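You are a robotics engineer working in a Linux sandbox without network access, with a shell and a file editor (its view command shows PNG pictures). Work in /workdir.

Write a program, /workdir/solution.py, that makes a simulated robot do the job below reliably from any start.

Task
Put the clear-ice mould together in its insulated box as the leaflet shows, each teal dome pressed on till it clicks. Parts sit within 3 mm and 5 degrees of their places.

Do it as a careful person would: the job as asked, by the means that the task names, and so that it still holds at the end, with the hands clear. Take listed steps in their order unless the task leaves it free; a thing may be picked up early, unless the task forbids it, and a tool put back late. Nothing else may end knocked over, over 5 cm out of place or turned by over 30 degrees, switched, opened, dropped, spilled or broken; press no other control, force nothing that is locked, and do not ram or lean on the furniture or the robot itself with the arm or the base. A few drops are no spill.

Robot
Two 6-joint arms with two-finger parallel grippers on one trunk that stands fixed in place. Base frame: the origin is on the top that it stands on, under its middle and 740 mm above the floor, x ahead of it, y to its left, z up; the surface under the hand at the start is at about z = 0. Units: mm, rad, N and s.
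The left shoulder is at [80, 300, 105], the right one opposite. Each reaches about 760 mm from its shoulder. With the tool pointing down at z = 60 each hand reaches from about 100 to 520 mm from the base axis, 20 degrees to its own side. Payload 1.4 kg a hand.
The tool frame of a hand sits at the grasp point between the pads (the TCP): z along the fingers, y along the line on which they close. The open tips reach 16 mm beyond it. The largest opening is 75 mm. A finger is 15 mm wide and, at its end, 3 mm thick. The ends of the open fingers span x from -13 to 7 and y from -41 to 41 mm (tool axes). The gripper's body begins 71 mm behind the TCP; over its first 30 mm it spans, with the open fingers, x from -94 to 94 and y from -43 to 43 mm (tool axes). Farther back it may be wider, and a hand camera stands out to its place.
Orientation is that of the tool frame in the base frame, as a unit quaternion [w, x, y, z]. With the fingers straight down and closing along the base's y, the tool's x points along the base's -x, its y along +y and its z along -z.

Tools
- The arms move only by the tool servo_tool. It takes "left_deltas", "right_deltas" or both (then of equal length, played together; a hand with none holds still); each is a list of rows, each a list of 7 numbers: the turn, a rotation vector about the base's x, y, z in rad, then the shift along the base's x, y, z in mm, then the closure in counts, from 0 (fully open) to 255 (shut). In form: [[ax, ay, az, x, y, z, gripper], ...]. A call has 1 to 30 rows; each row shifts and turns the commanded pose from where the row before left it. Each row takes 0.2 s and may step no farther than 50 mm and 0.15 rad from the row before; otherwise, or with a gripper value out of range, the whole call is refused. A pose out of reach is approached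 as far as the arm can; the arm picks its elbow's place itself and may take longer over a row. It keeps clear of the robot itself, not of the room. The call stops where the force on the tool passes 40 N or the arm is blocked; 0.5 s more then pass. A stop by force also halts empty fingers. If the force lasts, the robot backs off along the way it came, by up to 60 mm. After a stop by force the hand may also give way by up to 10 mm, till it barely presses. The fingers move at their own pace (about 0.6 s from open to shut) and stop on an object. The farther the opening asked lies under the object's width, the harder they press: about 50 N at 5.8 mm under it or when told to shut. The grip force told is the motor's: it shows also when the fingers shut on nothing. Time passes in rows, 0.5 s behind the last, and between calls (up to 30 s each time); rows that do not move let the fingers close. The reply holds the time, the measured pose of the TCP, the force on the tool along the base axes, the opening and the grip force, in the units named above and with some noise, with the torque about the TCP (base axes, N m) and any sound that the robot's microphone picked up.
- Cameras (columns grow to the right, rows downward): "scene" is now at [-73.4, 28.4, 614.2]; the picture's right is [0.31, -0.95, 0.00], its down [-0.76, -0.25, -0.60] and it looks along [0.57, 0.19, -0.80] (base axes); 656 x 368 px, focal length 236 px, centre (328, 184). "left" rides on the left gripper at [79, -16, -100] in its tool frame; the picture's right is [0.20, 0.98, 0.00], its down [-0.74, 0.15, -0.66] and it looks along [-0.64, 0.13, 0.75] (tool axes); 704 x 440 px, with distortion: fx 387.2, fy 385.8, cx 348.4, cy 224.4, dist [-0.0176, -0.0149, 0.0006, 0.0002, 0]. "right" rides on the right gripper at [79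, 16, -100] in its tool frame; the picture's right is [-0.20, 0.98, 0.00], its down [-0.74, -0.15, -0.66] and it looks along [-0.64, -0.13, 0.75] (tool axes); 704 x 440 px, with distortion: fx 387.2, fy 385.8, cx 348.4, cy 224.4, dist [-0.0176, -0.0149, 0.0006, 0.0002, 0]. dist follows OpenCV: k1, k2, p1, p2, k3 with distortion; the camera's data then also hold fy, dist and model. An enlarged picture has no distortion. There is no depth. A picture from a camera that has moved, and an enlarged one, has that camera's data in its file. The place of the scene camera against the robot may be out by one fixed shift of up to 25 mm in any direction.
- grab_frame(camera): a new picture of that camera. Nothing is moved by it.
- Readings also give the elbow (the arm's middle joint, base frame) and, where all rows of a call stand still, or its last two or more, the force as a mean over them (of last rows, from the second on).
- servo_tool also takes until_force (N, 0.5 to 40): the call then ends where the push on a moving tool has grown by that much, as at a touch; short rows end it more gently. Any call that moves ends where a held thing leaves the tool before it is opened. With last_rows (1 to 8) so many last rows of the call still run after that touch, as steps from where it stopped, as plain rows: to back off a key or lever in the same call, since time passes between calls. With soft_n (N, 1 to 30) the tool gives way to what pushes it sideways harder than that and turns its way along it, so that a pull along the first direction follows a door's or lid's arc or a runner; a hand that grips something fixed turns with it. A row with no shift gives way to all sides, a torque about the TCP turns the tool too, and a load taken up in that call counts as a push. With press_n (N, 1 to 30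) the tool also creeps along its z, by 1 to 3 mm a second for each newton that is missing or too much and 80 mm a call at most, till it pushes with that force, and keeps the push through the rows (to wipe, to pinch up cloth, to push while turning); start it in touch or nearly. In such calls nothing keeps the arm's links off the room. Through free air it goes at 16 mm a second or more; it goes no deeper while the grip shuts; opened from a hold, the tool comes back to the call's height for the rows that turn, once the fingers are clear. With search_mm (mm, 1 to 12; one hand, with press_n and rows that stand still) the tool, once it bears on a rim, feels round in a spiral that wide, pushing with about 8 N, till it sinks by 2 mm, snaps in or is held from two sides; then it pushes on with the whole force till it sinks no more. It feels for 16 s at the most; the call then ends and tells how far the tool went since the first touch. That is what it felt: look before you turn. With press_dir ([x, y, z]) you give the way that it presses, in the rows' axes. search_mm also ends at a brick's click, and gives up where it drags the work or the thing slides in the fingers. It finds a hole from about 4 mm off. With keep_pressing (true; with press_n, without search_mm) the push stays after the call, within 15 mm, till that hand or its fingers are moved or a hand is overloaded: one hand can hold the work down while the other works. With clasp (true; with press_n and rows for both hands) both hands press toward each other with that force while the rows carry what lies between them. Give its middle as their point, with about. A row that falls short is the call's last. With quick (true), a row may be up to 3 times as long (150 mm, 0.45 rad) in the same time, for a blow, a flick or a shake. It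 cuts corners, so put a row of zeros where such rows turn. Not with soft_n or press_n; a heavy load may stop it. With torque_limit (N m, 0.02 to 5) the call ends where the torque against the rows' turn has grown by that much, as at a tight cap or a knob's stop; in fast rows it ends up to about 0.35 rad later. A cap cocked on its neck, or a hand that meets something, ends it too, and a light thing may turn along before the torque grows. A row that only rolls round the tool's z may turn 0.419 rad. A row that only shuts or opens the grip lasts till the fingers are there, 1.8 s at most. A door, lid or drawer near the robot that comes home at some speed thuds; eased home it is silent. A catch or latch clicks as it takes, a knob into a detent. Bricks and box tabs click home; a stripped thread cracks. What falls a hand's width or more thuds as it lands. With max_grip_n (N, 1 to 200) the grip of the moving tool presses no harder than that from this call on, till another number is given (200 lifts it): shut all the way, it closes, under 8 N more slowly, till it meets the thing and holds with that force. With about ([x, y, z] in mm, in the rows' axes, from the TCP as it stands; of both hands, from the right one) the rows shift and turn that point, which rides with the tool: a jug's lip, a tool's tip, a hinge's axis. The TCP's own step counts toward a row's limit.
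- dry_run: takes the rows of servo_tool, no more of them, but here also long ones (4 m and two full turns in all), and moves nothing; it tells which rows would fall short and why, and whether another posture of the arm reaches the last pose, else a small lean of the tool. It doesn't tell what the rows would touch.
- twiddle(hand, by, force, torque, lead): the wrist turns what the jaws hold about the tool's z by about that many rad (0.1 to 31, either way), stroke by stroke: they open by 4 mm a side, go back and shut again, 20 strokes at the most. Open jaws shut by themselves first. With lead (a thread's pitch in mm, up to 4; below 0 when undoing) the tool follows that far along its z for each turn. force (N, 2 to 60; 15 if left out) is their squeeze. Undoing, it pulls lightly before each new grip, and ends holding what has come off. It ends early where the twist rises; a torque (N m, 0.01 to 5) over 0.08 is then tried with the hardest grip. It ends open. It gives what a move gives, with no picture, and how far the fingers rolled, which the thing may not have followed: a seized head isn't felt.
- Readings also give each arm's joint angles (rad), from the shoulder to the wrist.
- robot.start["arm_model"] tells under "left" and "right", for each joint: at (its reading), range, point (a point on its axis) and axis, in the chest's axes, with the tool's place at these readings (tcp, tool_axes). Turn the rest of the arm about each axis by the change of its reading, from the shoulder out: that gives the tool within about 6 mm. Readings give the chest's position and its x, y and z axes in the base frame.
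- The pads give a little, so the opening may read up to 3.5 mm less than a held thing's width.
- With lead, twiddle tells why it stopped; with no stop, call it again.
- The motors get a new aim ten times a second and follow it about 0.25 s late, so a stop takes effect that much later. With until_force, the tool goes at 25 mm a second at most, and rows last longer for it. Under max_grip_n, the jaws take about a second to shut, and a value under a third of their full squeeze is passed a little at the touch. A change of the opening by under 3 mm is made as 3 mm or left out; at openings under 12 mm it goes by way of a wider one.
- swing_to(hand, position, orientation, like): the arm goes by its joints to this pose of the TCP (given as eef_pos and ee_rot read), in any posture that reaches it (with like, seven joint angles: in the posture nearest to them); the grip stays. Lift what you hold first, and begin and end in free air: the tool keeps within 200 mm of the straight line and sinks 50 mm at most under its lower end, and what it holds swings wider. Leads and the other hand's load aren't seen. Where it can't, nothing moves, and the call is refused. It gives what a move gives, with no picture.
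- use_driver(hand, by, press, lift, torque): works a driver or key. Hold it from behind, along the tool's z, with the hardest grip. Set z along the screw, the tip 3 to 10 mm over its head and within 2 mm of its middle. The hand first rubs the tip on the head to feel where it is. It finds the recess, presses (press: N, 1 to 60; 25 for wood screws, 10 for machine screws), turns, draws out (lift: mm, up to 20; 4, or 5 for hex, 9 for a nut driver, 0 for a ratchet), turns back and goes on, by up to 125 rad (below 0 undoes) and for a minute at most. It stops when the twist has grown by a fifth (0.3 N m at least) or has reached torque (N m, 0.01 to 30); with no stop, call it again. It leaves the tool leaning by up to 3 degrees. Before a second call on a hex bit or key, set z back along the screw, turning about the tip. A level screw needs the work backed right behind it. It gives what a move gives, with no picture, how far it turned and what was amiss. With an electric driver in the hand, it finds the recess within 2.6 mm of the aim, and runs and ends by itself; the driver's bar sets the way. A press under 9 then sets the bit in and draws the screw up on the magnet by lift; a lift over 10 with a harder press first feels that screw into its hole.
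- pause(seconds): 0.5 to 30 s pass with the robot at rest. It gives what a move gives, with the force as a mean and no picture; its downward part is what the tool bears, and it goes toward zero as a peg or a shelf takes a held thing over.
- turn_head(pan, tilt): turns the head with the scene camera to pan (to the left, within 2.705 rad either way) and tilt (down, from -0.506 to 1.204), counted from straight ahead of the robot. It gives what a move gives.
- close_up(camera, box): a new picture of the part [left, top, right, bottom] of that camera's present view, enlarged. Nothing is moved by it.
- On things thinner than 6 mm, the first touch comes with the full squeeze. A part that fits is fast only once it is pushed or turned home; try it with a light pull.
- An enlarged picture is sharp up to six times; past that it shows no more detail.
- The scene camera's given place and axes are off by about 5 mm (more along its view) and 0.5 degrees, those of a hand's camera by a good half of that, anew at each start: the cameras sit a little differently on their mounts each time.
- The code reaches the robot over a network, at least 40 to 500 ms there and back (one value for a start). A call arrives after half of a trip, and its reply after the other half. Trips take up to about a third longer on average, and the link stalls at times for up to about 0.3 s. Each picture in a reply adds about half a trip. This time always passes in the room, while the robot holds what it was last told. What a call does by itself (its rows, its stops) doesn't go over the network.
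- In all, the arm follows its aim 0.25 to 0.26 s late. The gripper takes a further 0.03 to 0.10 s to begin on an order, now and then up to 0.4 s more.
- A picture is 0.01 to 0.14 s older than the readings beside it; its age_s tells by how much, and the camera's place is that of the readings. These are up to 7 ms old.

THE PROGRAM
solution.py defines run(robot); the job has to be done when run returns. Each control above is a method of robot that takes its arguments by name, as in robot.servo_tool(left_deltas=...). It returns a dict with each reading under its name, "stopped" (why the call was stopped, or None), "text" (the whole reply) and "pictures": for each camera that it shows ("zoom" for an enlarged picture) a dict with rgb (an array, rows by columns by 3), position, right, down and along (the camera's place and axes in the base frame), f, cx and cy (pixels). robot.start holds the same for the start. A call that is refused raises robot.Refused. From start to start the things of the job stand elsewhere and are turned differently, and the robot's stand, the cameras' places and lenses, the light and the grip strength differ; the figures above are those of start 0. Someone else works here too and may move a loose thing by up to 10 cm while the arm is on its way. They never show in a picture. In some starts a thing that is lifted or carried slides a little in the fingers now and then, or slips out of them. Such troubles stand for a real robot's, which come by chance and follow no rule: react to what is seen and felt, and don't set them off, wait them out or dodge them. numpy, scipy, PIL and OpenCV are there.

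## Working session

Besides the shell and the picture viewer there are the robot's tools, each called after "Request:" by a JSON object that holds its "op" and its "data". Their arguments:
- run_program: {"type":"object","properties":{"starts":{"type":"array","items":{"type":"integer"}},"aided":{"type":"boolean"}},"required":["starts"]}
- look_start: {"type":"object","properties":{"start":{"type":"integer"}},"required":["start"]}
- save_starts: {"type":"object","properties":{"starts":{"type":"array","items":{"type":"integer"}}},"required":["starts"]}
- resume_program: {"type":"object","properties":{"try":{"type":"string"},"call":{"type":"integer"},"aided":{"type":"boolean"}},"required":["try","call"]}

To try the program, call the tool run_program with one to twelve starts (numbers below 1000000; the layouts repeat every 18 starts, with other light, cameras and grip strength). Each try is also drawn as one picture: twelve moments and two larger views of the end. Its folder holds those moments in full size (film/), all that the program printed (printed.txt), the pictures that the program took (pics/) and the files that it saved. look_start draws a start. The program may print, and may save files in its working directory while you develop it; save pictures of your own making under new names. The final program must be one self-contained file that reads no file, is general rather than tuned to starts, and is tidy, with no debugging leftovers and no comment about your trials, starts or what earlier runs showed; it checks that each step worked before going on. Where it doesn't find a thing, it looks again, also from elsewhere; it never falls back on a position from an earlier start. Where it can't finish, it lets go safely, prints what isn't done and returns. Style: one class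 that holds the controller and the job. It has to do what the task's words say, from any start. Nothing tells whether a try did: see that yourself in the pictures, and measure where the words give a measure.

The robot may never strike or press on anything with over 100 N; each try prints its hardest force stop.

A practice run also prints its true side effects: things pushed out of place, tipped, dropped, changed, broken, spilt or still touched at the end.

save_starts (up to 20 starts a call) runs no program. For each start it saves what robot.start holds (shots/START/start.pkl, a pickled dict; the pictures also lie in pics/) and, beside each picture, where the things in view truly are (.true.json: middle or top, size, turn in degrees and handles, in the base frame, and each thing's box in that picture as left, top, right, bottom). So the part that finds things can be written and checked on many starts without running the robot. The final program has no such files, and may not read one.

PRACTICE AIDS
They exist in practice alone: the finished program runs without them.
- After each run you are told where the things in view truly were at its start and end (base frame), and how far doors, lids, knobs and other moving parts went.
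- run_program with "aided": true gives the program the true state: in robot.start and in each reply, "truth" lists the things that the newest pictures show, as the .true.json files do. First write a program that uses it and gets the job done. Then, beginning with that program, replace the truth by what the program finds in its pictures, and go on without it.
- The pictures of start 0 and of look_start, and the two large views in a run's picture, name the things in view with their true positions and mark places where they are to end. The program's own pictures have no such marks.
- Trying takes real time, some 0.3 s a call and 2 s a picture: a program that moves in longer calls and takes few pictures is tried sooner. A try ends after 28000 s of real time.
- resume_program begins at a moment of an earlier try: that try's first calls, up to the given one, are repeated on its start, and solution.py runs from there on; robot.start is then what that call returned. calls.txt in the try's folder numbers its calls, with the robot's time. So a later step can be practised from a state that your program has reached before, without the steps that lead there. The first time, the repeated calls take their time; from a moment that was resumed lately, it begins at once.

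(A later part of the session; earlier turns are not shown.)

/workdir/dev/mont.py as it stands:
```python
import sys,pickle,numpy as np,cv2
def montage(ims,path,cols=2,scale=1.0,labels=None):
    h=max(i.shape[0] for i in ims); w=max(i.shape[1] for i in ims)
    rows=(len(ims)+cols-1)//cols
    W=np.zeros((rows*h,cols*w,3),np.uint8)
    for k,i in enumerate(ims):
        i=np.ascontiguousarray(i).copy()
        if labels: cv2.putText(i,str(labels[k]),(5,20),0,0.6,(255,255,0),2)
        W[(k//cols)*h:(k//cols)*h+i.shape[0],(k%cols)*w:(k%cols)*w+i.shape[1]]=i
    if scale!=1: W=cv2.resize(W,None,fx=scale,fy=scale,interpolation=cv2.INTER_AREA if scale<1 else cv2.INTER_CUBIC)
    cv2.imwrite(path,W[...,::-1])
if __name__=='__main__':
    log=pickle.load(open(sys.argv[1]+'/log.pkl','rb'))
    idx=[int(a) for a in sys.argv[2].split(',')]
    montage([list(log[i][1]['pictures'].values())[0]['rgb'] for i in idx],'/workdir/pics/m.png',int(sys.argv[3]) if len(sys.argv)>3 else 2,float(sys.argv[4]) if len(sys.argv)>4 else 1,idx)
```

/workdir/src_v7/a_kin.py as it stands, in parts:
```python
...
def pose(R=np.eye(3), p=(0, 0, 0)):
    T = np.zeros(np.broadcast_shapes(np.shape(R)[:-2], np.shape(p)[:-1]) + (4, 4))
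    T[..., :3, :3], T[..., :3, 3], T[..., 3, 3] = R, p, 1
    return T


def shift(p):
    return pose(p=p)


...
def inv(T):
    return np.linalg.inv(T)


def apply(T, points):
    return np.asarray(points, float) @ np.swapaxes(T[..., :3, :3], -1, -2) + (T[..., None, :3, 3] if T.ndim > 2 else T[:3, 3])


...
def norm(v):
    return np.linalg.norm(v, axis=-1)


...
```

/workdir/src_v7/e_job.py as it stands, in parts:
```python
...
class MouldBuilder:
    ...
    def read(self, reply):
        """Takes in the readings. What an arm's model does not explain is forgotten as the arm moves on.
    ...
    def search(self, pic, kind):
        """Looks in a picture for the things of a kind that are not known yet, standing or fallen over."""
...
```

Request:
{"op": "run_program", "data": {"starts": [109,110,111,112,113,114,115,116,117,119,120,125]}}

```text
start 109: the program ran to its end; ended at 1084 s after 513 calls; force stops 0; side effects: none; picture: runs/026_start109/film.png
truly, at the start (base frame, mm): long baffle middle [442.0, 296.0, 34.0], turned -174.0 degrees; short baffle middle [385.0, 217.0, 34.0], turned -174.0 degrees; long baffle middle [446.0, 260.0, 34.0], turned -174.0 degrees; short baffle middle [516.0, 232.0, 34.0], turned -174.0 degrees; mould deck middle [310.0, -9.0, 13.0], turned -93.0 degrees; lower ball mould middle [324.0, -197.0, 16.0], turned 94.0 degrees; overflow vent middle [189.0, 28.0, 13.0], turned -165.0 degrees; lower ball mould middle [440.0, -202.0, 16.0], turned -93.0 degrees; overflow vent middle [197.0, -242.0, 13.0], turned 144.0 degrees; lower ball mould middle [307.0, -379.0, 16.0], turned 127.0 degrees; overflow vent middle [636.0, -286.0, 13.0], turned 142.0 degrees; upper ball mould middle [331.0, -287.0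, 18.0], turned 95.0 degrees; upper ball mould middle [502.0, -312.0, 18.0], turned 77.0 degrees; upper ball mould middle [539.0, -187.0, 18.0], turned -93.0 degrees; baffle holder middle [446.0, 260.0, 10.0], turned -84.0 degrees; button plate middle [440.0, -415.0, 17.0], turned 0.0 degrees
truly, at the end (base frame, mm): long baffle middle [428.0, 0.0, 44.0], turned 90.0 degrees; mould deck middle [458.0, 1.0, 85.0], turned -90.0 degrees; lower ball mould middle [458.0, 79.0, 75.0], turned 110.0 degrees; overflow vent middle [458.0, 1.0, 125.0], turned 165.0 degrees; lower ball mould middle [458.0, 2.0, 75.0], turned -109.0 degrees; overflow vent middle [458.0, 79.0, 125.0], turned -136.0 degrees; lower ball mould middle [457.0, -77.0, 75.0], turned -106.0 degrees; overflow vent middle [457.0, -77.0, 125.0], turned 135.0 degrees; upper ball mould middle [457.0, -77.0, 105.0], turned 64.0 degrees; upper ball mould middle [458.0, 2.0, 105.0], turned 143.0 degrees; upper ball mould middle [458.0, 79.0, 105.0], turned -123.0 degrees; valve spring middle [266.0, -499.0, 16.0], turned 90.0 degrees; valve spring middle [266.0, -543.0, 16.0], turned 90.0 degrees; bowl seal middle [260.0, 485.0, 4.0], turned 90.0 degrees; key holder middle [170.0, 605.0, 8.0], turned -90.0 degrees; tap key middle [170.0, 632.0, 22.0], turned -90.0 degrees

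start 110: the program ran to its end; ended at 880 s after 538 calls; force stops 0; side effects: none; picture: runs/026_start110/film.png
truly, at the start (base frame, mm): long baffle middle [414.0, 367.0, 34.0], turned -174.0 degrees; short baffle middle [356.0, 288.0, 34.0], turned -174.0 degrees; long baffle middle [418.0, 331.0, 34.0], turned -174.0 degrees; short baffle middle [487.0, 302.0, 34.0], turned -174.0 degrees; mould deck middle [318.0, 126.0, 13.0], turned -90.0 degrees; lower ball mould middle [108.0, -130.0, 16.0], turned 3.0 degrees; overflow vent middle [218.0, 193.0, 13.0], turned 131.0 degrees; lower ball mould middle [429.0, -110.0, 16.0], turned 69.0 degrees; overflow vent middle [404.0, -185.0, 13.0], turned -97.0 degrees; lower ball mould middle [544.0, -129.0, 16.0], turned -176.0 degrees; overflow vent middle [201.0, -291.0, 13.0], turned -173.0 degrees; upper ball mould middle [326.0, -168.0, 18.0], turned -105.0 degrees; upper ball mould middle [317.0, -67.0, 18.0], turned 70.0 degrees; upper ball mould middle [621.0, -233.0, 18.0], turned -109.0 degrees; baffle holder middle [418.0, 331.0, 10.0], turned -84.0 degrees; button plate middle [440.0, -315.0, 17.0], turned 0.0 degrees
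truly, at the end (base frame, mm): long baffle middle [429.0, 99.0, 44.0], turned 90.0 degrees; mould deck middle [460.0, 101.0, 85.0], turned -90.0 degrees; lower ball mould middle [460.0, 180.0, 75.0], turned 95.0 degrees; overflow vent middle [459.0, 101.0, 125.0], turned -151.0 degrees; lower ball mould middle [459.0, 23.0, 75.0], turned 53.0 degrees; overflow vent middle [459.0, 23.0, 125.0], turned -7.0 degrees; lower ball mould middle [459.0, 101.0, 75.0], turned -157.0 degrees; overflow vent middle [460.0, 180.0, 125.0], turned -22.0 degrees; upper ball mould middle [460.0, 180.0, 105.0], turned -85.0 degrees; upper ball mould middle [459.0, 101.0, 105.0], turned 42.0 degrees; upper ball mould middle [459.0, 23.0, 105.0], turned -116.0 degrees; valve spring middle [266.0, -487.0, 16.0], turned 90.0 degrees; valve spring middle [266.0, -531.0, 16.0], turned 90.0 degrees; valve holder middle [290.0, -465.0, 6.0], turned -90.0 degrees; valve spring middle [266.0, -575.0, 16.0], turned 90.0 degrees; valve spool middle [314.0, -487.0, 22.0], turned 90.0 degrees

start 111: the program ran to its end; ended at 775 s after 463 calls; force stops 0; side effects: none; picture: runs/026_start111/film.png
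truly, at the start (base frame, mm): long baffle middle [397.0, 434.0, 34.0], turned -170.0 degrees; short baffle middle [345.0, 352.0, 34.0], turned -170.0 degrees; long baffle middle [404.0, 399.0, 34.0], turned -170.0 degrees; short baffle middle [475.0, 375.0, 34.0], turned -170.0 degrees; mould deck middle [307.0, 134.0, 13.0], turned -96.0 degrees; lower ball mould middle [319.0, -168.0, 16.0], turned -12.0 degrees; overflow vent middle [136.0, -90.0, 13.0], turned 10.0 degrees; lower ball mould middle [311.0, -74.0, 16.0], turned -1.0 degrees; overflow vent middle [205.0, 174.0, 13.0], turned 28.0 degrees; lower ball mould middle [526.0, -38.0, 16.0], turned 90.0 degrees; overflow vent middle [598.0, -163.0, 13.0], turned -30.0 degrees; upper ball mould middle [166.0, -11.0, 18.0], turned -77.0 degrees; upper ball mould middle [424.0, -181.0, 18.0], turned 95.0 degrees; upper ball mould middle [415.0, -61.0, 18.0], turned -160.0 degrees; button plate middle [440.0, -265.0, 17.0], turned 0.0 degrees; plate rest middle [440.0, -265.0, 7.0], turned 0.0 degrees
truly, at the end (base frame, mm): long baffle middle [429.0, 150.0, 44.0], turned 90.0 degrees; short baffle middle [460.0, 189.0, 44.0], turned -180.0 degrees; mould deck middle [460.0, 149.0, 85.0], turned -90.0 degrees; lower ball mould middle [459.0, 227.0, 75.0], turned 53.0 degrees; overflow vent middle [461.0, 149.0, 125.0], turned 112.0 degrees; lower ball mould middle [461.0, 149.0, 75.0], turned 6.0 degrees; overflow vent middle [459.0, 226.0, 125.0], turned -2.0 degrees; lower ball mould middle [460.0, 70.0, 75.0], turned 100.0 degrees; overflow vent middle [460.0, 70.0, 125.0], turned 12.0 degrees; upper ball mould middle [461.0, 149.0, 105.0], turned -35.0 degrees; upper ball mould middle [459.0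, 227.0, 105.0], turned -139.0 degrees; upper ball mould middle [460.0, 70.0, 105.0], turned -130.0 degrees; valve spring middle [266.0, -481.0, 16.0], turned 90.0 degrees; valve spring middle [266.0, -525.0, 16.0], turned 90.0 degrees; valve spool middle [314.0, -481.0, 22.0], turned 90.0 degrees; valve spool middle [314.0, -525.0, 22.0], turned 90.0 degrees

start 112: the program ran to its end; ended at 752 s after 469 calls; force stops 0; side effects: none; picture: runs/026_start112/film.png
truly, at the start (base frame, mm): long baffle middle [460.0, 419.0, 34.0], turned 171.0 degrees; short baffle middle [384.0, 358.0, 34.0], turned 171.0 degrees; long baffle middle [454.0, 384.0, 34.0], turned 171.0 degrees; short baffle middle [514.0, 338.0, 34.0], turned 171.0 degrees; mould deck middle [305.0, 177.0, 13.0], turned -92.0 degrees; lower ball mould middle [351.0, -171.0, 16.0], turned 68.0 degrees; overflow vent middle [222.0, 296.0, 13.0], turned 165.0 degrees; lower ball mould middle [446.0, -163.0, 16.0], turned 68.0 degrees; overflow vent middle [123.0, -54.0, 13.0], turned -134.0 degrees; lower ball mould middle [530.0, -67.0, 16.0], turned -35.0 degrees; overflow vent middle [160.0, -157.0, 13.0], turned 139.0 degrees; upper ball mould middle [111.0, 34.0, 18.0], turned -111.0 degrees; upper ball mould middle [672.0, -154.0, 18.0], turned -85.0 degrees; upper ball mould middle [342.0, -65.0, 18.0], turned -48.0 degrees; button plate middle [440.0, -265.0, 17.0], turned 0.0 degrees; plate rest middle [440.0, -265.0, 7.0], turned 0.0 degrees
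truly, at the end (base frame, mm): long baffle middle [429.0, 150.0, 44.0], turned 90.0 degrees; short baffle middle [460.0, 111.0, 44.0], turned 180.0 degrees; long baffle middle [491.0, 149.0, 44.0], turned 90.0 degrees; short baffle middle [460.0, 189.0, 44.0], turned 180.0 degrees; mould deck middle [461.0, 151.0, 85.0], turned -90.0 degrees; lower ball mould middle [460.0, 151.0, 75.0], turned 110.0 degrees; overflow vent middle [460.0, 151.0, 125.0], turned -129.0 degrees; lower ball mould middle [461.0, 228.0, 75.0], turned 110.0 degrees; overflow vent middle [461.0, 229.0, 125.0], turned -44.0 degrees; lower ball mould middle [461.0, 73.0, 75.0], turned -15.0 degrees; overflow vent middle [461.0, 73.0, 125.0], turned -155.0 degrees; upper ball mould middle [461.0, 228.0, 105.0], turned 77.0 degrees; upper ball mould middle [461.0, 73.0, 105.0], turned -127.0 degrees; upper ball mould middle [460.0, 151.0, 105.0], turned -7.0 degrees; valve spring middle [266.0, -481.0, 16.0], turned 90.0 degrees; valve spring middle [266.0, -525.0, 16.0], turned 90.0 degrees

start 113: the program ran to its end; ended at 767 s after 473 calls; force stops 0; side effects: none; picture: runs/026_start113/film.png
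truly, at the start (base frame, mm): long baffle middle [398.0, 292.0, 34.0], turned 177.0 degrees; short baffle middle [328.0, 224.0, 34.0], turned 177.0 degrees; long baffle middle [396.0, 256.0, 34.0], turned 177.0 degrees; short baffle middle [460.0, 216.0, 34.0], turned 177.0 degrees; mould deck middle [199.0, -6.0, 13.0], turned 95.0 degrees; lower ball mould middle [50.0, -137.0, 16.0], turned 120.0 degrees; overflow vent middle [187.0, -203.0, 13.0], turned -20.0 degrees; lower ball mould middle [387.0, -202.0, 16.0], turned -44.0 degrees; overflow vent middle [297.0, -106.0, 13.0], turned -101.0 degrees; lower ball mould middle [516.0, -218.0, 16.0], turned 57.0 degrees; overflow vent middle [307.0, -193.0, 13.0], turned -5.0 degrees; upper ball mould middle [325.0, -318.0, 18.0], turned 64.0 degrees; upper ball mould middle [429.0, -316.0, 18.0], turned 97.0 degrees; upper ball mould middle [575.0, -329.0, 18.0], turned -50.0 degrees; baffle holder middle [396.0, 256.0, 10.0], turned -93.0 degrees; button plate middle [440.0, -415.0, 17.0], turned 0.0 degrees
truly, at the end (base frame, mm): long baffle middle [429.0, 0.0, 44.0], turned 90.0 degrees; mould deck middle [459.0, -1.0, 85.0], turned 90.0 degrees; lower ball mould middle [459.0, -79.0, 75.0], turned -17.0 degrees; overflow vent middle [459.0, 76.0, 125.0], turned -7.0 degrees; lower ball mould middle [459.0, -1.0, 75.0], turned -73.0 degrees; overflow vent middle [459.0, -1.0, 125.0], turned -71.0 degrees; lower ball mould middle [459.0, 76.0, 75.0], turned 72.0 degrees; overflow vent middle [459.0, -79.0, 125.0], turned 61.0 degrees; upper ball mould middle [459.0, -79.0, 105.0], turned 71.0 degrees; upper ball mould middle [459.0, -1.0, 105.0], turned 176.0 degrees; upper ball mould middle [459.0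, 76.0, 105.0], turned -22.0 degrees; valve spring middle [266.0, -499.0, 16.0], turned 90.0 degrees; bowl seal middle [260.0, 485.0, 4.0], turned 90.0 degrees; valve spring middle [266.0, -455.0, 16.0], turned 90.0 degrees; valve spring middle [266.0, -543.0, 16.0], turned 90.0 degrees; valve spring middle [266.0, -587.0, 16.0], turned 90.0 degrees

start 114: the program ran to its end; ended at 812 s after 487 calls; force stops 0; side effects: none; picture: runs/026_start114/film.png
truly, at the start (base frame, mm): long baffle middle [409.0, 311.0, 34.0], turned -174.0 degrees; short baffle middle [351.0, 232.0, 34.0], turned -174.0 degrees; long baffle middle [413.0, 275.0, 34.0], turned -174.0 degrees; short baffle middle [482.0, 247.0, 34.0], turned -174.0 degrees; mould deck middle [170.0, 101.0, 13.0], turned 171.0 degrees; lower ball mould middle [163.0, -301.0, 16.0], turned -172.0 degrees; overflow vent middle [329.0, -394.0, 13.0], turned 34.0 degrees; lower ball mould middle [494.0, -228.0, 16.0], turned 94.0 degrees; overflow vent middle [109.0, -78.0, 13.0], turned 55.0 degrees; lower ball mould middle [604.0, -292.0, 16.0], turned 123.0 degrees; overflow vent middle [318.0, -125.0, 13.0], turned -27.0 degrees; upper ball mould middle [304.0, -45.0, 18.0], turned -45.0 degrees; upper ball mould middle [329.0, -218.0, 18.0], turned -20.0 degrees; upper ball mould middle [388.0, -311.0, 18.0], turned -163.0 degrees; baffle holder middle [413.0, 275.0, 10.0], turned -84.0 degrees; button plate middle [440.0, -415.0, 17.0], turned 0.0 degrees
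truly, at the end (base frame, mm): long baffle middle [429.0, 0.0, 44.0], turned 90.0 degrees; mould deck middle [459.0, 1.0, 85.0], turned 90.0 degrees; lower ball mould middle [458.0, -77.0, 75.0], turned 14.0 degrees; overflow vent middle [458.0, -77.0, 125.0], turned 148.0 degrees; lower ball mould middle [459.0, 1.0, 75.0], turned 126.0 degrees; overflow vent middle [459.0, 79.0, 125.0], turned 169.0 degrees; lower ball mould middle [459.0, 79.0, 75.0], turned 142.0 degrees; overflow vent middle [459.0, 1.0, 125.0], turned 3.0 degrees; upper ball mould middle [459.0, 79.0, 105.0], turned -27.0 degrees; upper ball mould middle [458.0, -77.0, 105.0], turned 58.0 degrees; upper ball mould middle [459.0, 1.0, 105.0], turned -38.0 degrees; bowl seal middle [260.0, 485.0, 4.0], turned 90.0 degrees; valve spring middle [266.0, -499.0, 16.0], turned 90.0 degrees; valve spring middle [266.0, -543.0, 16.0], turned 90.0 degrees; valve spring middle [266.0, -587.0, 16.0], turned 90.0 degrees; valve spool middle [314.0, -499.0, 22.0], turned 90.0 degrees

start 115: the program ran to its end; ended at 1075 s after 545 calls; force stops 0; side effects: none; picture: runs/026_start115/film.png
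truly, at the start (base frame, mm): long baffle middle [260.0, 432.0, 34.0], turned -179.0 degrees; short baffle middle [196.0, 359.0, 34.0], turned -179.0 degrees; long baffle middle [261.0, 396.0, 34.0], turned -179.0 degrees; short baffle middle [328.0, 362.0, 34.0], turned -179.0 degrees; mould deck middle [201.0, 122.0, 13.0], turned 107.0 degrees; lower ball mould middle [277.0, -52.0, 16.0], turned 85.0 degrees; overflow vent middle [129.0, -183.0, 13.0], turned -44.0 degrees; lower ball mould middle [356.0, -51.0, 16.0], turned 93.0 degrees; overflow vent middle [237.0, -231.0, 13.0], turned 21.0 degrees; lower ball mould middle [455.0, -54.0, 16.0], turned 93.0 degrees; overflow vent middle [96.0, -45.0, 13.0], turned -179.0 degrees; upper ball mould middle [278.0, -142.0, 18.0], turned 84.0 degrees; upper ball mould middle [400.0, -133.0, 18.0], turned 90.0 degrees; upper ball mould middle [528.0, -186.0, 18.0], turned 59.0 degrees; button plate middle [390.0, -265.0, 17.0], turned 0.0 degrees; plate rest middle [390.0, -265.0, 7.0], turned 0.0 degrees
truly, at the end (base frame, mm): long baffle middle [379.0, 149.0, 44.0], turned 90.0 degrees; mould deck middle [410.0, 151.0, 85.0], turned -90.0 degrees; lower ball mould middle [409.0, 151.0, 75.0], turned 103.0 degrees; overflow vent middle [410.0, 229.0, 125.0], turned -99.0 degrees; lower ball mould middle [410.0, 229.0, 75.0], turned 147.0 degrees; overflow vent middle [411.0, 73.0, 125.0], turned 98.0 degrees; lower ball mould middle [410.0, 73.0, 75.0], turned 123.0 degrees; overflow vent middle [409.0, 151.0, 125.0], turned -40.0 degrees; upper ball mould middle [410.0, 229.0, 105.0], turned 119.0 degrees; upper ball mould middle [409.0, 151.0, 105.0], turned 132.0 degrees; upper ball mould middle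 [410.0, 73.0, 105.0], turned 52.0 degrees; valve spring middle [216.0, -481.0, 16.0], turned 90.0 degrees; valve spring middle [216.0, -437.0, 16.0], turned 90.0 degrees; valve spring middle [216.0, -525.0, 16.0], turned 90.0 degrees; valve spring middle [216.0, -393.0, 16.0], turned 90.0 degrees; valve spool middle [264.0, -481.0, 22.0], turned 90.0 degrees

start 116: the program ran to its end; ended at 1002 s after 534 calls; force stops 0; side effects: none; picture: runs/026_start116/film.png
truly, at the start (base frame, mm): long baffle middle [364.0, 366.0, 34.0], turned 179.0 degrees; short baffle middle [297.0, 295.0, 34.0], turned 179.0 degrees; long baffle middle [364.0, 330.0, 34.0], turned 179.0 degrees; short baffle middle [429.0, 292.0, 34.0], turned 179.0 degrees; mould deck middle [261.0, 68.0, 13.0], turned -180.0 degrees; lower ball mould middle [136.0, -41.0, 16.0], turned 93.0 degrees; overflow vent middle [96.0, -141.0, 13.0], turned 147.0 degrees; lower ball mould middle [416.0, -124.0, 16.0], turned 83.0 degrees; overflow vent middle [321.0, 176.0, 13.0], turned 109.0 degrees; lower ball mould middle [524.0, -126.0, 16.0], turned 84.0 degrees; overflow vent middle [298.0, -275.0, 13.0], turned 32.0 degrees; upper ball mould middle [316.0, -156.0, 18.0], turned -60.0 degrees; upper ball mould middle [443.0, -205.0, 18.0], turned 86.0 degrees; upper ball mould middle [623.0, -153.0, 18.0], turned -142.0 degrees; baffle holder middle [364.0, 330.0, 10.0], turned -91.0 degrees; button plate middle [440.0, -315.0, 17.0], turned 0.0 degrees
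truly, at the end (base frame, mm): long baffle middle [429.0, 99.0, 44.0], turned 90.0 degrees; mould deck middle [459.0, 99.0, 85.0], turned 90.0 degrees; lower ball mould middle [459.0, 99.0, 75.0], turned 172.0 degrees; overflow vent middle [459.0, 176.0, 125.0], turned -111.0 degrees; lower ball mould middle [459.0, 176.0, 75.0], turned 101.0 degrees; overflow vent middle [459.0, 99.0, 125.0], turned 68.0 degrees; lower ball mould middle [458.0, 21.0, 75.0], turned 99.0 degrees; overflow vent middle [459.0, 20.0, 125.0], turned 97.0 degrees; upper ball mould middle [459.0, 99.0, 105.0], turned -78.0 degrees; upper ball mould middle [459.0, 176.0, 105.0], turned -160.0 degrees; upper ball mould middle [458.0, 21.0, 105.0], turned -65.0 degrees; valve spring middle [266.0, -443.0, 16.0], turned 90.0 degrees; valve spring middle [266.0, -399.0, 16.0], turned 90.0 degrees; valve spring middle [266.0, -487.0, 16.0], turned 90.0 degrees; valve spring middle [266.0, -531.0, 16.0], turned 90.0 degrees; valve holder middle [290.0, -465.0, 6.0], turned -90.0 degrees

start 117: the program ran to its end; ended at 1067 s after 557 calls; force stops 0; side effects: none; picture: runs/026_start117/film.png
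truly, at the start (base frame, mm): long baffle middle [362.0, 442.0, 34.0], turned -160.0 degrees; short baffle middle [325.0, 351.0, 34.0], turned -160.0 degrees; long baffle middle [374.0, 408.0, 34.0], turned -160.0 degrees; short baffle middle [449.0, 397.0, 34.0], turned -160.0 degrees; mould deck middle [250.0, 150.0, 13.0], turned -90.0 degrees; lower ball mould middle [288.0, -33.0, 16.0], turned 84.0 degrees; overflow vent middle [40.0, -86.0, 13.0], turned 108.0 degrees; lower ball mould middle [417.0, -46.0, 16.0], turned -173.0 degrees; overflow vent middle [142.0, -224.0, 13.0], turned 57.0 degrees; lower ball mould middle [355.0, -140.0, 16.0], turned 159.0 degrees; overflow vent middle [238.0, -148.0, 13.0], turned 5.0 degrees; upper ball mould middle [145.0, 195.0, 18.0], turned 93.0 degrees; upper ball mould middle [250.0, -238.0, 18.0], turned -4.0 degrees; upper ball mould middle [549.0, -153.0, 18.0], turned 114.0 degrees; button plate middle [390.0, -265.0, 17.0], turned 0.0 degrees; plate rest middle [390.0, -265.0, 7.0], turned 0.0 degrees
truly, at the end (base frame, mm): long baffle middle [379.0, 150.0, 44.0], turned 90.0 degrees; short baffle middle [410.0, 189.0, 44.0], turned 180.0 degrees; mould deck middle [410.0, 150.0, 85.0], turned -90.0 degrees; lower ball mould middle [409.0, 150.0, 75.0], turned 150.0 degrees; overflow vent middle [409.0, 150.0, 125.0], turned -34.0 degrees; lower ball mould middle [409.0, 72.0, 75.0], turned 169.0 degrees; overflow vent middle [408.0, 72.0, 125.0], turned 169.0 degrees; lower ball mould middle [409.0, 228.0, 75.0], turned -148.0 degrees; overflow vent middle [409.0, 228.0, 125.0], turned 106.0 degrees; upper ball mould middle [409.0, 228.0, 105.0], turned -178.0 degrees; upper ball mould middle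 [409.0, 150.0, 105.0], turned 121.0 degrees; upper ball mould middle [409.0, 72.0, 105.0], turned 157.0 degrees; valve spring middle [216.0, -481.0, 16.0], turned 90.0 degrees; valve spring middle [216.0, -437.0, 16.0], turned 90.0 degrees; valve spring middle [216.0, -525.0, 16.0], turned 90.0 degrees; valve spool middle [264.0, -481.0, 22.0], turned 90.0 degrees

start 119: the program ran to its end; ended at 808 s after 522 calls; force stops 0; side effects: none; picture: runs/026_start119/film.png
truly, at the start (base frame, mm): long baffle middle [384.0, 338.0, 34.0], turned -171.0 degrees; short baffle middle [330.0, 256.0, 34.0], turned -171.0 degrees; long baffle middle [389.0, 302.0, 34.0], turned -171.0 degrees; short baffle middle [460.0, 277.0, 34.0], turned -171.0 degrees; mould deck middle [304.0, 95.0, 13.0], turned -84.0 degrees; lower ball mould middle [169.0, 15.0, 16.0], turned -139.0 degrees; overflow vent middle [148.0, -194.0, 13.0], turned 34.0 degrees; lower ball mould middle [330.0, -96.0, 16.0], turned -74.0 degrees; overflow vent middle [169.0, -141.0, 13.0], turned 1.0 degrees; lower ball mould middle [463.0, -154.0, 16.0], turned -176.0 degrees; overflow vent middle [177.0, -257.0, 13.0], turned -90.0 degrees; upper ball mould middle [327.0, -255.0, 18.0], turned -8.0 degrees; upper ball mould middle [470.0, -273.0, 18.0], turned 60.0 degrees; upper ball mould middle [635.0, -298.0, 18.0], turned -73.0 degrees; baffle holder middle [389.0, 302.0, 10.0], turned -81.0 degrees; button plate middle [440.0, -365.0, 17.0], turned 0.0 degrees
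truly, at the end (base frame, mm): long baffle middle [429.0, 49.0, 44.0], turned 90.0 degrees; short baffle middle [460.0, 10.0, 44.0], turned -180.0 degrees; short baffle middle [460.0, 88.0, 44.0], turned 180.0 degrees; mould deck middle [460.0, 51.0, 85.0], turned -90.0 degrees; lower ball mould middle [460.0, 129.0, 75.0], turned -49.0 degrees; overflow vent middle [460.0, 130.0, 125.0], turned 136.0 degrees; lower ball mould middle [460.0, 52.0, 75.0], turned -77.0 degrees; overflow vent middle [461.0, 52.0, 125.0], turned 44.0 degrees; lower ball mould middle [460.0, -28.0, 75.0], turned 177.0 degrees; overflow vent middle [460.0, -27.0, 125.0], turned -119.0 degrees; upper ball mould middle [460.0, 129.0, 105.0], turned -2.0 degrees; upper ball mould middle [460.0, -28.0, 105.0], turned 77.0 degrees; upper ball mould middle [460.0, 52.0, 105.0], turned -31.0 degrees; valve spring middle [266.0, -493.0, 16.0], turned 90.0 degrees; valve spring middle [266.0, -537.0, 16.0], turned 90.0 degrees; valve spring middle [266.0, -581.0, 16.0], turned 90.0 degrees

start 120: the program ran to its end; ended at 827 s after 487 calls; force stops 0; side effects: none; picture: runs/026_start120/film.png
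truly, at the start (base frame, mm): long baffle middle [366.0, 675.0, 34.0], turned -170.0 degrees; short baffle middle [314.0, 593.0, 34.0], turned -170.0 degrees; long baffle middle [372.0, 640.0, 34.0], turned -170.0 degrees; short baffle middle [444.0, 616.0, 34.0], turned -170.0 degrees; mould deck middle [303.0, 387.0, 13.0], turned 94.0 degrees; lower ball mould middle [354.0, 152.0, 16.0], turned -60.0 degrees; overflow vent middle [165.0, 40.0, 13.0], turned -164.0 degrees; lower ball mould middle [144.0, 458.0, 16.0], turned 133.0 degrees; overflow vent middle [349.0, 224.0, 13.0], turned 57.0 degrees; lower ball mould middle [505.0, 178.0, 16.0], turned 84.0 degrees; overflow vent middle [411.0, 60.0, 13.0], turned 30.0 degrees; upper ball mould middle [304.0, 18.0, 18.0], turned -67.0 degrees; upper ball mould middle [137.0, 212.0, 18.0], turned -153.0 degrees; upper ball mould middle [472.0, 96.0, 18.0], turned -174.0 degrees; soda gun middle [440.0, -255.0, 55.0], turned -90.0 degrees; valve spool middle [314.0, -275.0, 22.0], turned 90.0 degrees
truly, at the end (base frame, mm): long baffle middle [429.0, 400.0, 44.0], turned -90.0 degrees; long baffle middle [491.0, 400.0, 44.0], turned -90.0 degrees; mould deck middle [460.0, 401.0, 85.0], turned 90.0 degrees; lower ball mould middle [460.0, 401.0, 75.0], turned 31.0 degrees; overflow vent middle [461.0, 323.0, 125.0], turned -123.0 degrees; lower ball mould middle [461.0, 323.0, 75.0], turned -76.0 degrees; overflow vent middle [460.0, 401.0, 125.0], turned 15.0 degrees; lower ball mould middle [459.0, 479.0, 75.0], turned 90.0 degrees; overflow vent middle [460.0, 479.0, 125.0], turned 133.0 degrees; upper ball mould middle [459.0, 479.0, 105.0], turned 22.0 degrees; upper ball mould middle [460.0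, 401.0, 105.0], turned 117.0 degrees; upper ball mould middle [461.0, 323.0, 105.0], turned -72.0 degrees; valve spring middle [266.0, -275.0, 16.0], turned 90.0 degrees; valve spool middle [314.0, -275.0, 22.0], turned 90.0 degrees; baffle holder middle [373.0, 640.0, 10.0], turned -80.0 degrees; valve spring middle [266.0, -231.0, 16.0], turned 90.0 degrees

start 125: the program ran to its end; ended at 904 s after 465 calls; force stops 0; side effects: none; picture: runs/026_start125/film.png
truly, at the start (base frame, mm): long baffle middle [382.0, 426.0, 34.0], turned -169.0 degrees; short baffle middle [331.0, 342.0, 34.0], turned -169.0 degrees; long baffle middle [389.0, 390.0, 34.0], turned -169.0 degrees; short baffle middle [461.0, 368.0, 34.0], turned -169.0 degrees; mould deck middle [207.0, 135.0, 13.0], turned -74.0 degrees; lower ball mould middle [316.0, -55.0, 16.0], turned 46.0 degrees; overflow vent middle [335.0, 235.0, 13.0], turned 92.0 degrees; lower ball mould middle [413.0, -59.0, 16.0], turned 94.0 degrees; overflow vent middle [322.0, 76.0, 13.0], turned 153.0 degrees; lower ball mould middle [579.0, -71.0, 16.0], turned 105.0 degrees; overflow vent middle [120.0, -83.0, 13.0], turned -87.0 degrees; upper ball mould middle [321.0, -207.0, 18.0], turned -70.0 degrees; upper ball mould middle [444.0, -168.0, 18.0], turned 96.0 degrees; upper ball mould middle [551.0, -184.0, 18.0], turned -16.0 degrees; button plate middle [440.0, -265.0, 17.0], turned 0.0 degrees; plate rest middle [440.0, -265.0, 7.0], turned 0.0 degrees
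truly, at the end (base frame, mm): long baffle middle [429.0, 149.0, 44.0], turned 90.0 degrees; short baffle middle [459.0, 189.0, 44.0], turned 180.0 degrees; long baffle middle [491.0, 149.0, 44.0], turned 90.0 degrees; short baffle middle [460.0, 110.0, 44.0], turned 180.0 degrees; mould deck middle [460.0, 151.0, 85.0], turned 90.0 degrees; lower ball mould middle [459.0, 152.0, 75.0], turned 41.0 degrees; overflow vent middle [459.0, 152.0, 125.0], turned 62.0 degrees; lower ball mould middle [460.0, 230.0, 75.0], turned 125.0 degrees; overflow vent middle [458.0, 73.0, 125.0], turned 136.0 degrees; lower ball mould middle [458.0, 73.0, 75.0], turned 99.0 degrees; overflow vent middle [460.0, 229.0, 125.0], turned 15.0 degrees; upper ball mould middle [460.0, 230.0, 105.0], turned 82.0 degrees; upper ball mould middle [459.0, 152.0, 105.0], turned 67.0 degrees; upper ball mould middle [458.0, 73.0, 105.0], turned 73.0 degrees; valve spring middle [266.0, -481.0, 16.0], turned 90.0 degrees; valve spring middle [266.0, -525.0, 16.0], turned 90.0 degrees
```

```bash
cd /workdir; ls runs/026_start109 runs/026_start109/film; ls runs/026_start109/pics | head -5; ls runs/026_start109/pics | wc -l; cat runs/026_*/printed.txt | head; cut -d' ' -f4- runs/026_*/calls.txt | sed 's/[0-9]\+/N/g' | sort | uniq -c | sort -rn | head -20; grep -H -i "stop\|left the" runs/026_*/calls.txt | cut -c1-200
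```

```text
runs/026_start109:
calls.txt
film
film.png
pics
printed.txt
solution.py

runs/026_start109/film:
00_0s.png
01_37s.png
02_66s.png
03_120s.png
04_175s.png
05_254s.png
06_357s.png
07_500s.png
08_658s.png
09_811s.png
10_950s.png
11_1084s.png
000_left.json
000_left.png
000_right.json
000_right.png
000_scene.json
296
   4262 servo_tool
   1077 grab_frame
    686 close_up
     28 swing_to
```

View /workdir/runs/026_start109/film.png

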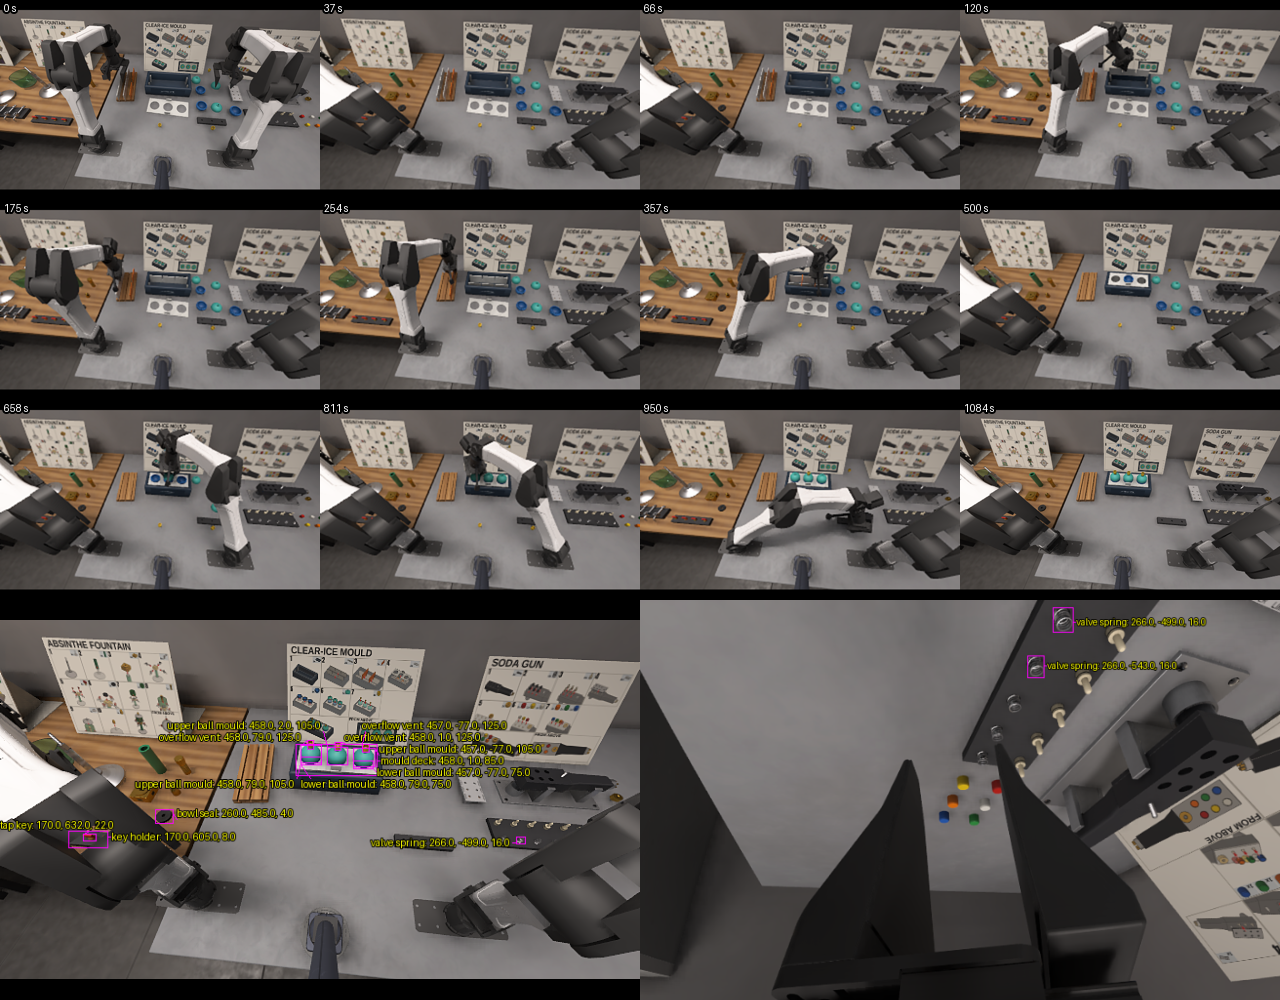

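```bash
cd /workdir; grep -H swing_to runs/026_*/calls.txt | awk -F: '{a[$1]=a[$1]" "$2} END{for(k in a) print k,a[k]}' | sed 's/ s swing_to/s;/g' | sort; cat > dev/t21.py <<'E'
from lib import *
import re
from scipy.spatial.transform import Rotation as R
def P(s):
    v=[float(x) for x in re.split(r'[ |]',s)]; return pose(R.from_euler('xyz',v[3:],degrees=True).as_matrix(),v[:3])
allv=[]
for d in sorted(glob.glob('/workdir/runs/02[45]_*')):
    L=open(d+'/log.txt').read().split('\n'); out=[]; cur={}
    for l in L:
        m=re.search(r'scene (box|deck|cup|dome|vent)\s+(OK|WIDE).*\(([^()]*)\)$',l)
        if m: cur[m[1]]=P(m[3])
        if 'INSPECT True' in l and 'vent' in cur:
            o=(inv(cur['box'])@cur['vent']@shift(12*Z))[:3,3]; o[0]-=round(o[0]/78.08)*78.08
            k=(inv(cur['box'])@cur['deck'])[:3,3]
            out.append('%.1f'%norm(o[:2])); allv.append(norm(o[:2]))
    print(d[-12:],'deck',k[:2],'vents',*out)
print(np.percentile(allv,[50,90,99,100]))
E
cd dev; python3 t21.py
```

```text
runs/026_start109/calls.txt  1 1.4s; 3 6.5s;
runs/026_start110/calls.txt  1 1.1s; 3 5.4s;
runs/026_start111/calls.txt  1 1.1s; 3 5.5s;
runs/026_start112/calls.txt  1 1.1s; 3 5.4s;
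runs/026_start113/calls.txt  1 1.1s; 3 5.4s;
runs/026_start114/calls.txt  1 1.1s; 3 5.5s;
runs/026_start115/calls.txt  1 1.2s; 3 5.9s;
runs/026_start116/calls.txt  1 1.2s; 3 5.8s; 313 626.7s; 361 708.3s;
runs/026_start117/calls.txt  1 1.2s; 3 6.0s; 444 823.8s; 472 891.0s;
runs/026_start119/calls.txt  1 1.0s; 3 5.3s;
runs/026_start120/calls.txt  1 1.2s; 3 5.9s;
runs/026_start125/calls.txt  1 1.2s; 3 6.2s;
/024_start72 deck [-0.53  0.77] vents 1.1 0.4 0.8
/024_start73 deck [-0.33 -0.5 ] vents 1.2 2.1 0.3
/024_start74 deck [0.9  0.52] vents 0.6 1.2 0.7
/024_start75 deck [ 1.   -0.43] vents 1.5 1.8 1.4
/024_start77 deck [1.   0.13] vents 1.1 1.3 1.9
/024_start79 deck [0.67 0.  ] vents 2.5 1.2 1.2
/024_start80 deck [0.47 0.21] vents 0.2 1.8 0.2
/024_start81 deck [ 0.18 -0.3 ] vents 0.7 0.2 1.7
/024_start83 deck [ 0.18 -0.3 ] vents
/024_start84 deck [-0.23 -0.1 ] vents 0.9 0.8 0.9
/024_start85 deck [ 0.97 -0.2 ] vents 1.7 0.9 0.7
/024_start89 deck [-1.13  0.2 ] vents 1.1 1.9 1.7
025_start100 deck [0.47 0.  ] vents 0.7 1.8 1.0
025_start101 deck [ 1.07 -0.28] vents 1.9 1.6 1.6
025_start102 deck [ 0.89 -0.61] vents 3.0 2.2 2.8
025_start103 deck [1.07 0.31] vents 0.6 0.8 2.1
025_start104 deck [0.78 0.19] vents 1.6 0.4 0.9
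025_start105 deck [ 0.77 -0.28] vents 1.4 0.7 2.0
025_start106 deck [0.67 0.1 ] vents 0.3 1.8 0.2
/025_start90 deck [ 0.48 -0.42] vents 1.7 1.7 1.8
/025_start94 deck [1.27 0.2 ] vents 2.0 1.1 2.3
/025_start96 deck [0.98 0.4 ] vents 1.5 1.9 1.0
/025_start97 deck [ 0.8 -0.9] vents 0.9 1.5 1.8
/025_start99 deck [-0.71  1.57] vents 1.2 1.1 0.6
[1.21 2.04 2.89 3.02]
```

```bash
cd /workdir; ls shots/0/pics | head; head -c 700 shots/0/pics/000_scene.true.json; echo; cat > dev/t22.py <<'E'
from lib import *
import re
from scipy.spatial.transform import Rotation as R
def P(s):
    v=[float(x) for x in re.split(r'[ |]',s)]; return pose(R.from_euler('xyz',v[3:],degrees=True).as_matrix(),v[:3])
rows=[]
for d in sorted(glob.glob('/workdir/runs/02[45]_*')):
    L=open(d+'/log.txt').read().split('\n'); cur={}; first={}; last=None
    for l in L:
        m=re.search(r'scene (box|deck|cup|dome|vent)\s+(OK|WIDE).*\(([^()]*)\)$',l)
        if m: cur[m[1]]=P(m[3]); last=m[1]
        def rel(a,b,h=0):
            o=cur['box'][:3,:3].T@(apply(cur[a],h*Z)-cur[b][:3,3]); k=round((inv(cur['box'])@cur[a])[0,3]/78.08)
            if b=='deck': o=o-cur['box'][:3,:3].T@cur['deck'][:3,0]*np.sign(cur['deck'][:3,0]@cur['box'][:3,0])*k*78.08
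            return k,o[:2]
        if 'SEATED True' in l and last=='cup': k,o=rel('cup','deck'); first[k]=o
        if 'INSPECT True' in l and 'vent' in cur:
            k,o=rel('dome','deck'); rows.append(np.r_[(inv(cur['box'])@cur['deck'])[:2,3],first[k],o,rel('vent','dome',12)[1]])
r=np.array(rows); print('deck, cup placed, dome at end, vent'); print('mean',r.mean(0)); print('sd',r.std(0))
print('norm pct',[np.percentile(norm(r[:,i:i+2]),[50,90,100]).round(2).tolist() for i in (0,2,4,6)]); print(np.corrcoef(r.T))
E
cd dev; python3 t22.py
```

```text
000_left.json
000_left.png
000_left.true.json
000_right.json
000_right.png
000_right.true.json
000_scene.json
000_scene.png
000_scene.true.json
{"time_s": 0.0, "things": [{"name": "long baffle", "centre": [446.0, 334.0, 34.0], "size": [234.0, 4.0, 56.0], "yaw": 172.0, "tilt": 0, "foot_top_z": [6.0, 62.0], "box": [270, 122, 306, 174]}, {"name": "short baffle", "centre": [371.0, 272.0, 34.0], "size": [98.0, 4.0, 56.0], "yaw": 172.0, "tilt": 0, "foot_top_z": [6.0, 62.0], "box": [290, 151, 307, 181]}, {"name": "long baffle", "centre": [441.0, 298.0, 34.0], "size": [234.0, 4.0, 56.0], "yaw": 172.0, "tilt": 0, "foot_top_z": [6.0, 62.0], "box": [279, 125, 316, 179]}, {"name": "short baffle", "centre": [502.0, 254.0, 34.0], "size": [98.0, 4.0, 56.0], "yaw": 172.0, "tilt": 0, "foot_top_z": [6.0, 62.0], "box": [310, 128, 324, 155]}, {"name": 
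deck, cup placed, dome at end, vent
mean [ 0.5  -0.02 -0.    0.05  0.17 -0.5   0.04  0.04]
sd [0.63 0.44 0.33 0.38 0.52 0.4  0.18 0.18]
norm pct [[0.99, 1.14, 1.72], [0.43, 0.74, 1.28], [0.74, 1.22, 1.53], [0.24, 0.38, 0.59]]
[[ 1.   -0.27  0.14 -0.14  0.15  0.21  0.21  0.17]
 [-0.27  1.   -0.   -0.05 -0.08  0.01 -0.14  0.03]
 [ 0.14 -0.    1.   -0.23  0.3   0.14  0.13  0.23]
 [-0.14 -0.05 -0.23  1.   -0.09  0.24  0.06 -0.08]
 [ 0.15 -0.08  0.3  -0.09  1.   -0.17  0.21  0.1 ]
 [ 0.21  0.01  0.14  0.24 -0.17  1.   -0.06  0.3 ]
 [ 0.21 -0.14  0.13  0.06  0.21 -0.06  1.   -0.15]
 [ 0.17  0.03  0.23 -0.08  0.1   0.3  -0.15  1.  ]]
```

```bash
cd /workdir; for s in 116 117; do echo == $s; awk -v s=$s '(s==116 && $1>=300 && $1<=365) || (s==117 && $1>=425 && $1<=475) {printf "%s:%s ", $1, substr($4,1,2)}' runs/026_start$s/calls.txt; echo; done; ls runs/026_start116/pics | grep png | sed -n '85,115p' | tr '\n' ' '
```

```text
== 116
300:se 301:gr 302:se 303:gr 304:se 305:gr 306:cl 307:cl 308:cl 309:cl 310:cl 311:cl 312:se 313:sw 314:gr 315:cl 316:cl 317:se 318:gr 319:se 320:gr 321:se 322:se 323:se 324:se 325:se 326:se 327:se 328:se 329:se 330:se 331:se 332:gr 333:se 334:se 335:se 336:se 337:se 338:se 339:gr 340:se 341:se 342:se 343:gr 344:se 345:se 346:se 347:se 348:se 349:se 350:se 351:se 352:se 353:se 354:se 355:se 356:se 357:se 358:se 359:se 360:cl 361:sw 362:se 363:gr 364:se 365:gr 
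== 117
425:se 426:se 427:gr 428:se 429:cl 430:cl 431:se 432:se 433:gr 434:se 435:gr 436:se 437:se 438:se 439:se 440:se 441:se 442:se 443:se 444:sw 445:se 446:gr 447:se 448:se 449:se 450:se 451:se 452:gr 453:se 454:se 455:se 456:se 457:gr 458:se 459:gr 460:se 461:se 462:gr 463:se 464:se 465:se 466:se 467:se 468:gr 469:se 470:cl 471:cl 472:sw 473:se 474:se 475:gr 
275_right.png 281_right.png 284_zoom.png 285_zoom.png 287_left.png 289_left.png 297_left.png 304_left.png 306_left.png 312_left.png 315_zoom.png 316_zoom.png 318_left.png 320_left.png 327_left.png 330_left.png 332_left.png 338_left.png 340_zoom.png 341_zoom.png 344_right.png 346_right.png 348_right.png 349_zoom.png 350_zoom.png 351_zoom.png 353_zoom.png 354_zoom.png 355_zoom.png 359_scene.png 360_zoom.png 
```

```bash
cd /workdir && md5sum solution.py dev/final_v7.py && wc -l solution.py && ls runs | tail -15 && ls runs/026_start116 && sed -n 295,365p runs/026_start116/calls.txt | cut -c1-200
```

```text
c4e2259e36ed659216dbc0b33b1ed842  solution.py
c4e2259e36ed659216dbc0b33b1ed842  dev/final_v7.py
1638 solution.py
025_start96
025_start97
025_start99
026_start109
026_start110
026_start111
026_start112
026_start113
026_start114
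026_start115
026_start116
026_start117
026_start119
026_start120
026_start125
calls.txt
film
film.png
pics
printed.txt
solution.py
295 518.7 s servo_tool
296 519.1 s grab_frame
297 524.2 s servo_tool
298 524.5 s close_up
299 527.0 s close_up
300 532.8 s servo_tool
301 533.2 s grab_frame
302 535.3 s servo_tool
303 535.7 s grab_frame
304 537.5 s servo_tool
305 537.9 s grab_frame
306 538.3 s close_up
307 554.2 s close_up
308 570.3 s close_up
309 581.4 s close_up
310 595.0 s close_up
311 609.4 s close_up
312 625.7 s servo_tool
313 626.7 s swing_to
314 627.1 s grab_frame
315 627.5 s close_up
316 633.7 s close_up
317 639.4 s servo_tool
318 639.8 s grab_frame
319 642.1 s servo_tool
320 642.4 s grab_frame
321 643.8 s servo_tool
322 644.9 s servo_tool
323 646.6 s servo_tool
324 647.8 s servo_tool
325 648.9 s servo_tool
326 650.0 s servo_tool
327 651.2 s servo_tool
328 653.5 s servo_tool
329 655.3 s servo_tool
330 657.1 s servo_tool
331 663.4 s servo_tool
332 663.7 s grab_frame
333 666.7 s servo_tool
334 667.9 s servo_tool
335 669.0 s servo_tool
336 670.1 s servo_tool
337 671.3 s servo_tool
338 672.5 s servo_tool
339 672.9 s grab_frame
340 674.9 s servo_tool
341 676.1 s servo_tool
342 677.2 s servo_tool
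343 677.5 s grab_frame
344 680.1 s servo_tool
345 681.3 s servo_tool
346 682.4 s servo_tool
347 683.5 s servo_tool
348 684.7 s servo_tool
349 685.8 s servo_tool
350 686.9 s servo_tool
351 688.0 s servo_tool
352 689.2 s servo_tool
353 690.7 s servo_tool
354 691.8 s servo_tool
355 693.3 s servo_tool
356 695.1 s servo_tool
357 697.4 s servo_tool
358 704.3 s servo_tool
359 705.4 s servo_tool
360 707.1 s close_up
361 708.3 s swing_to
362 715.0 s servo_tool
363 715.4 s grab_frame
364 718.0 s servo_tool
365 718.3 s grab_frame
```

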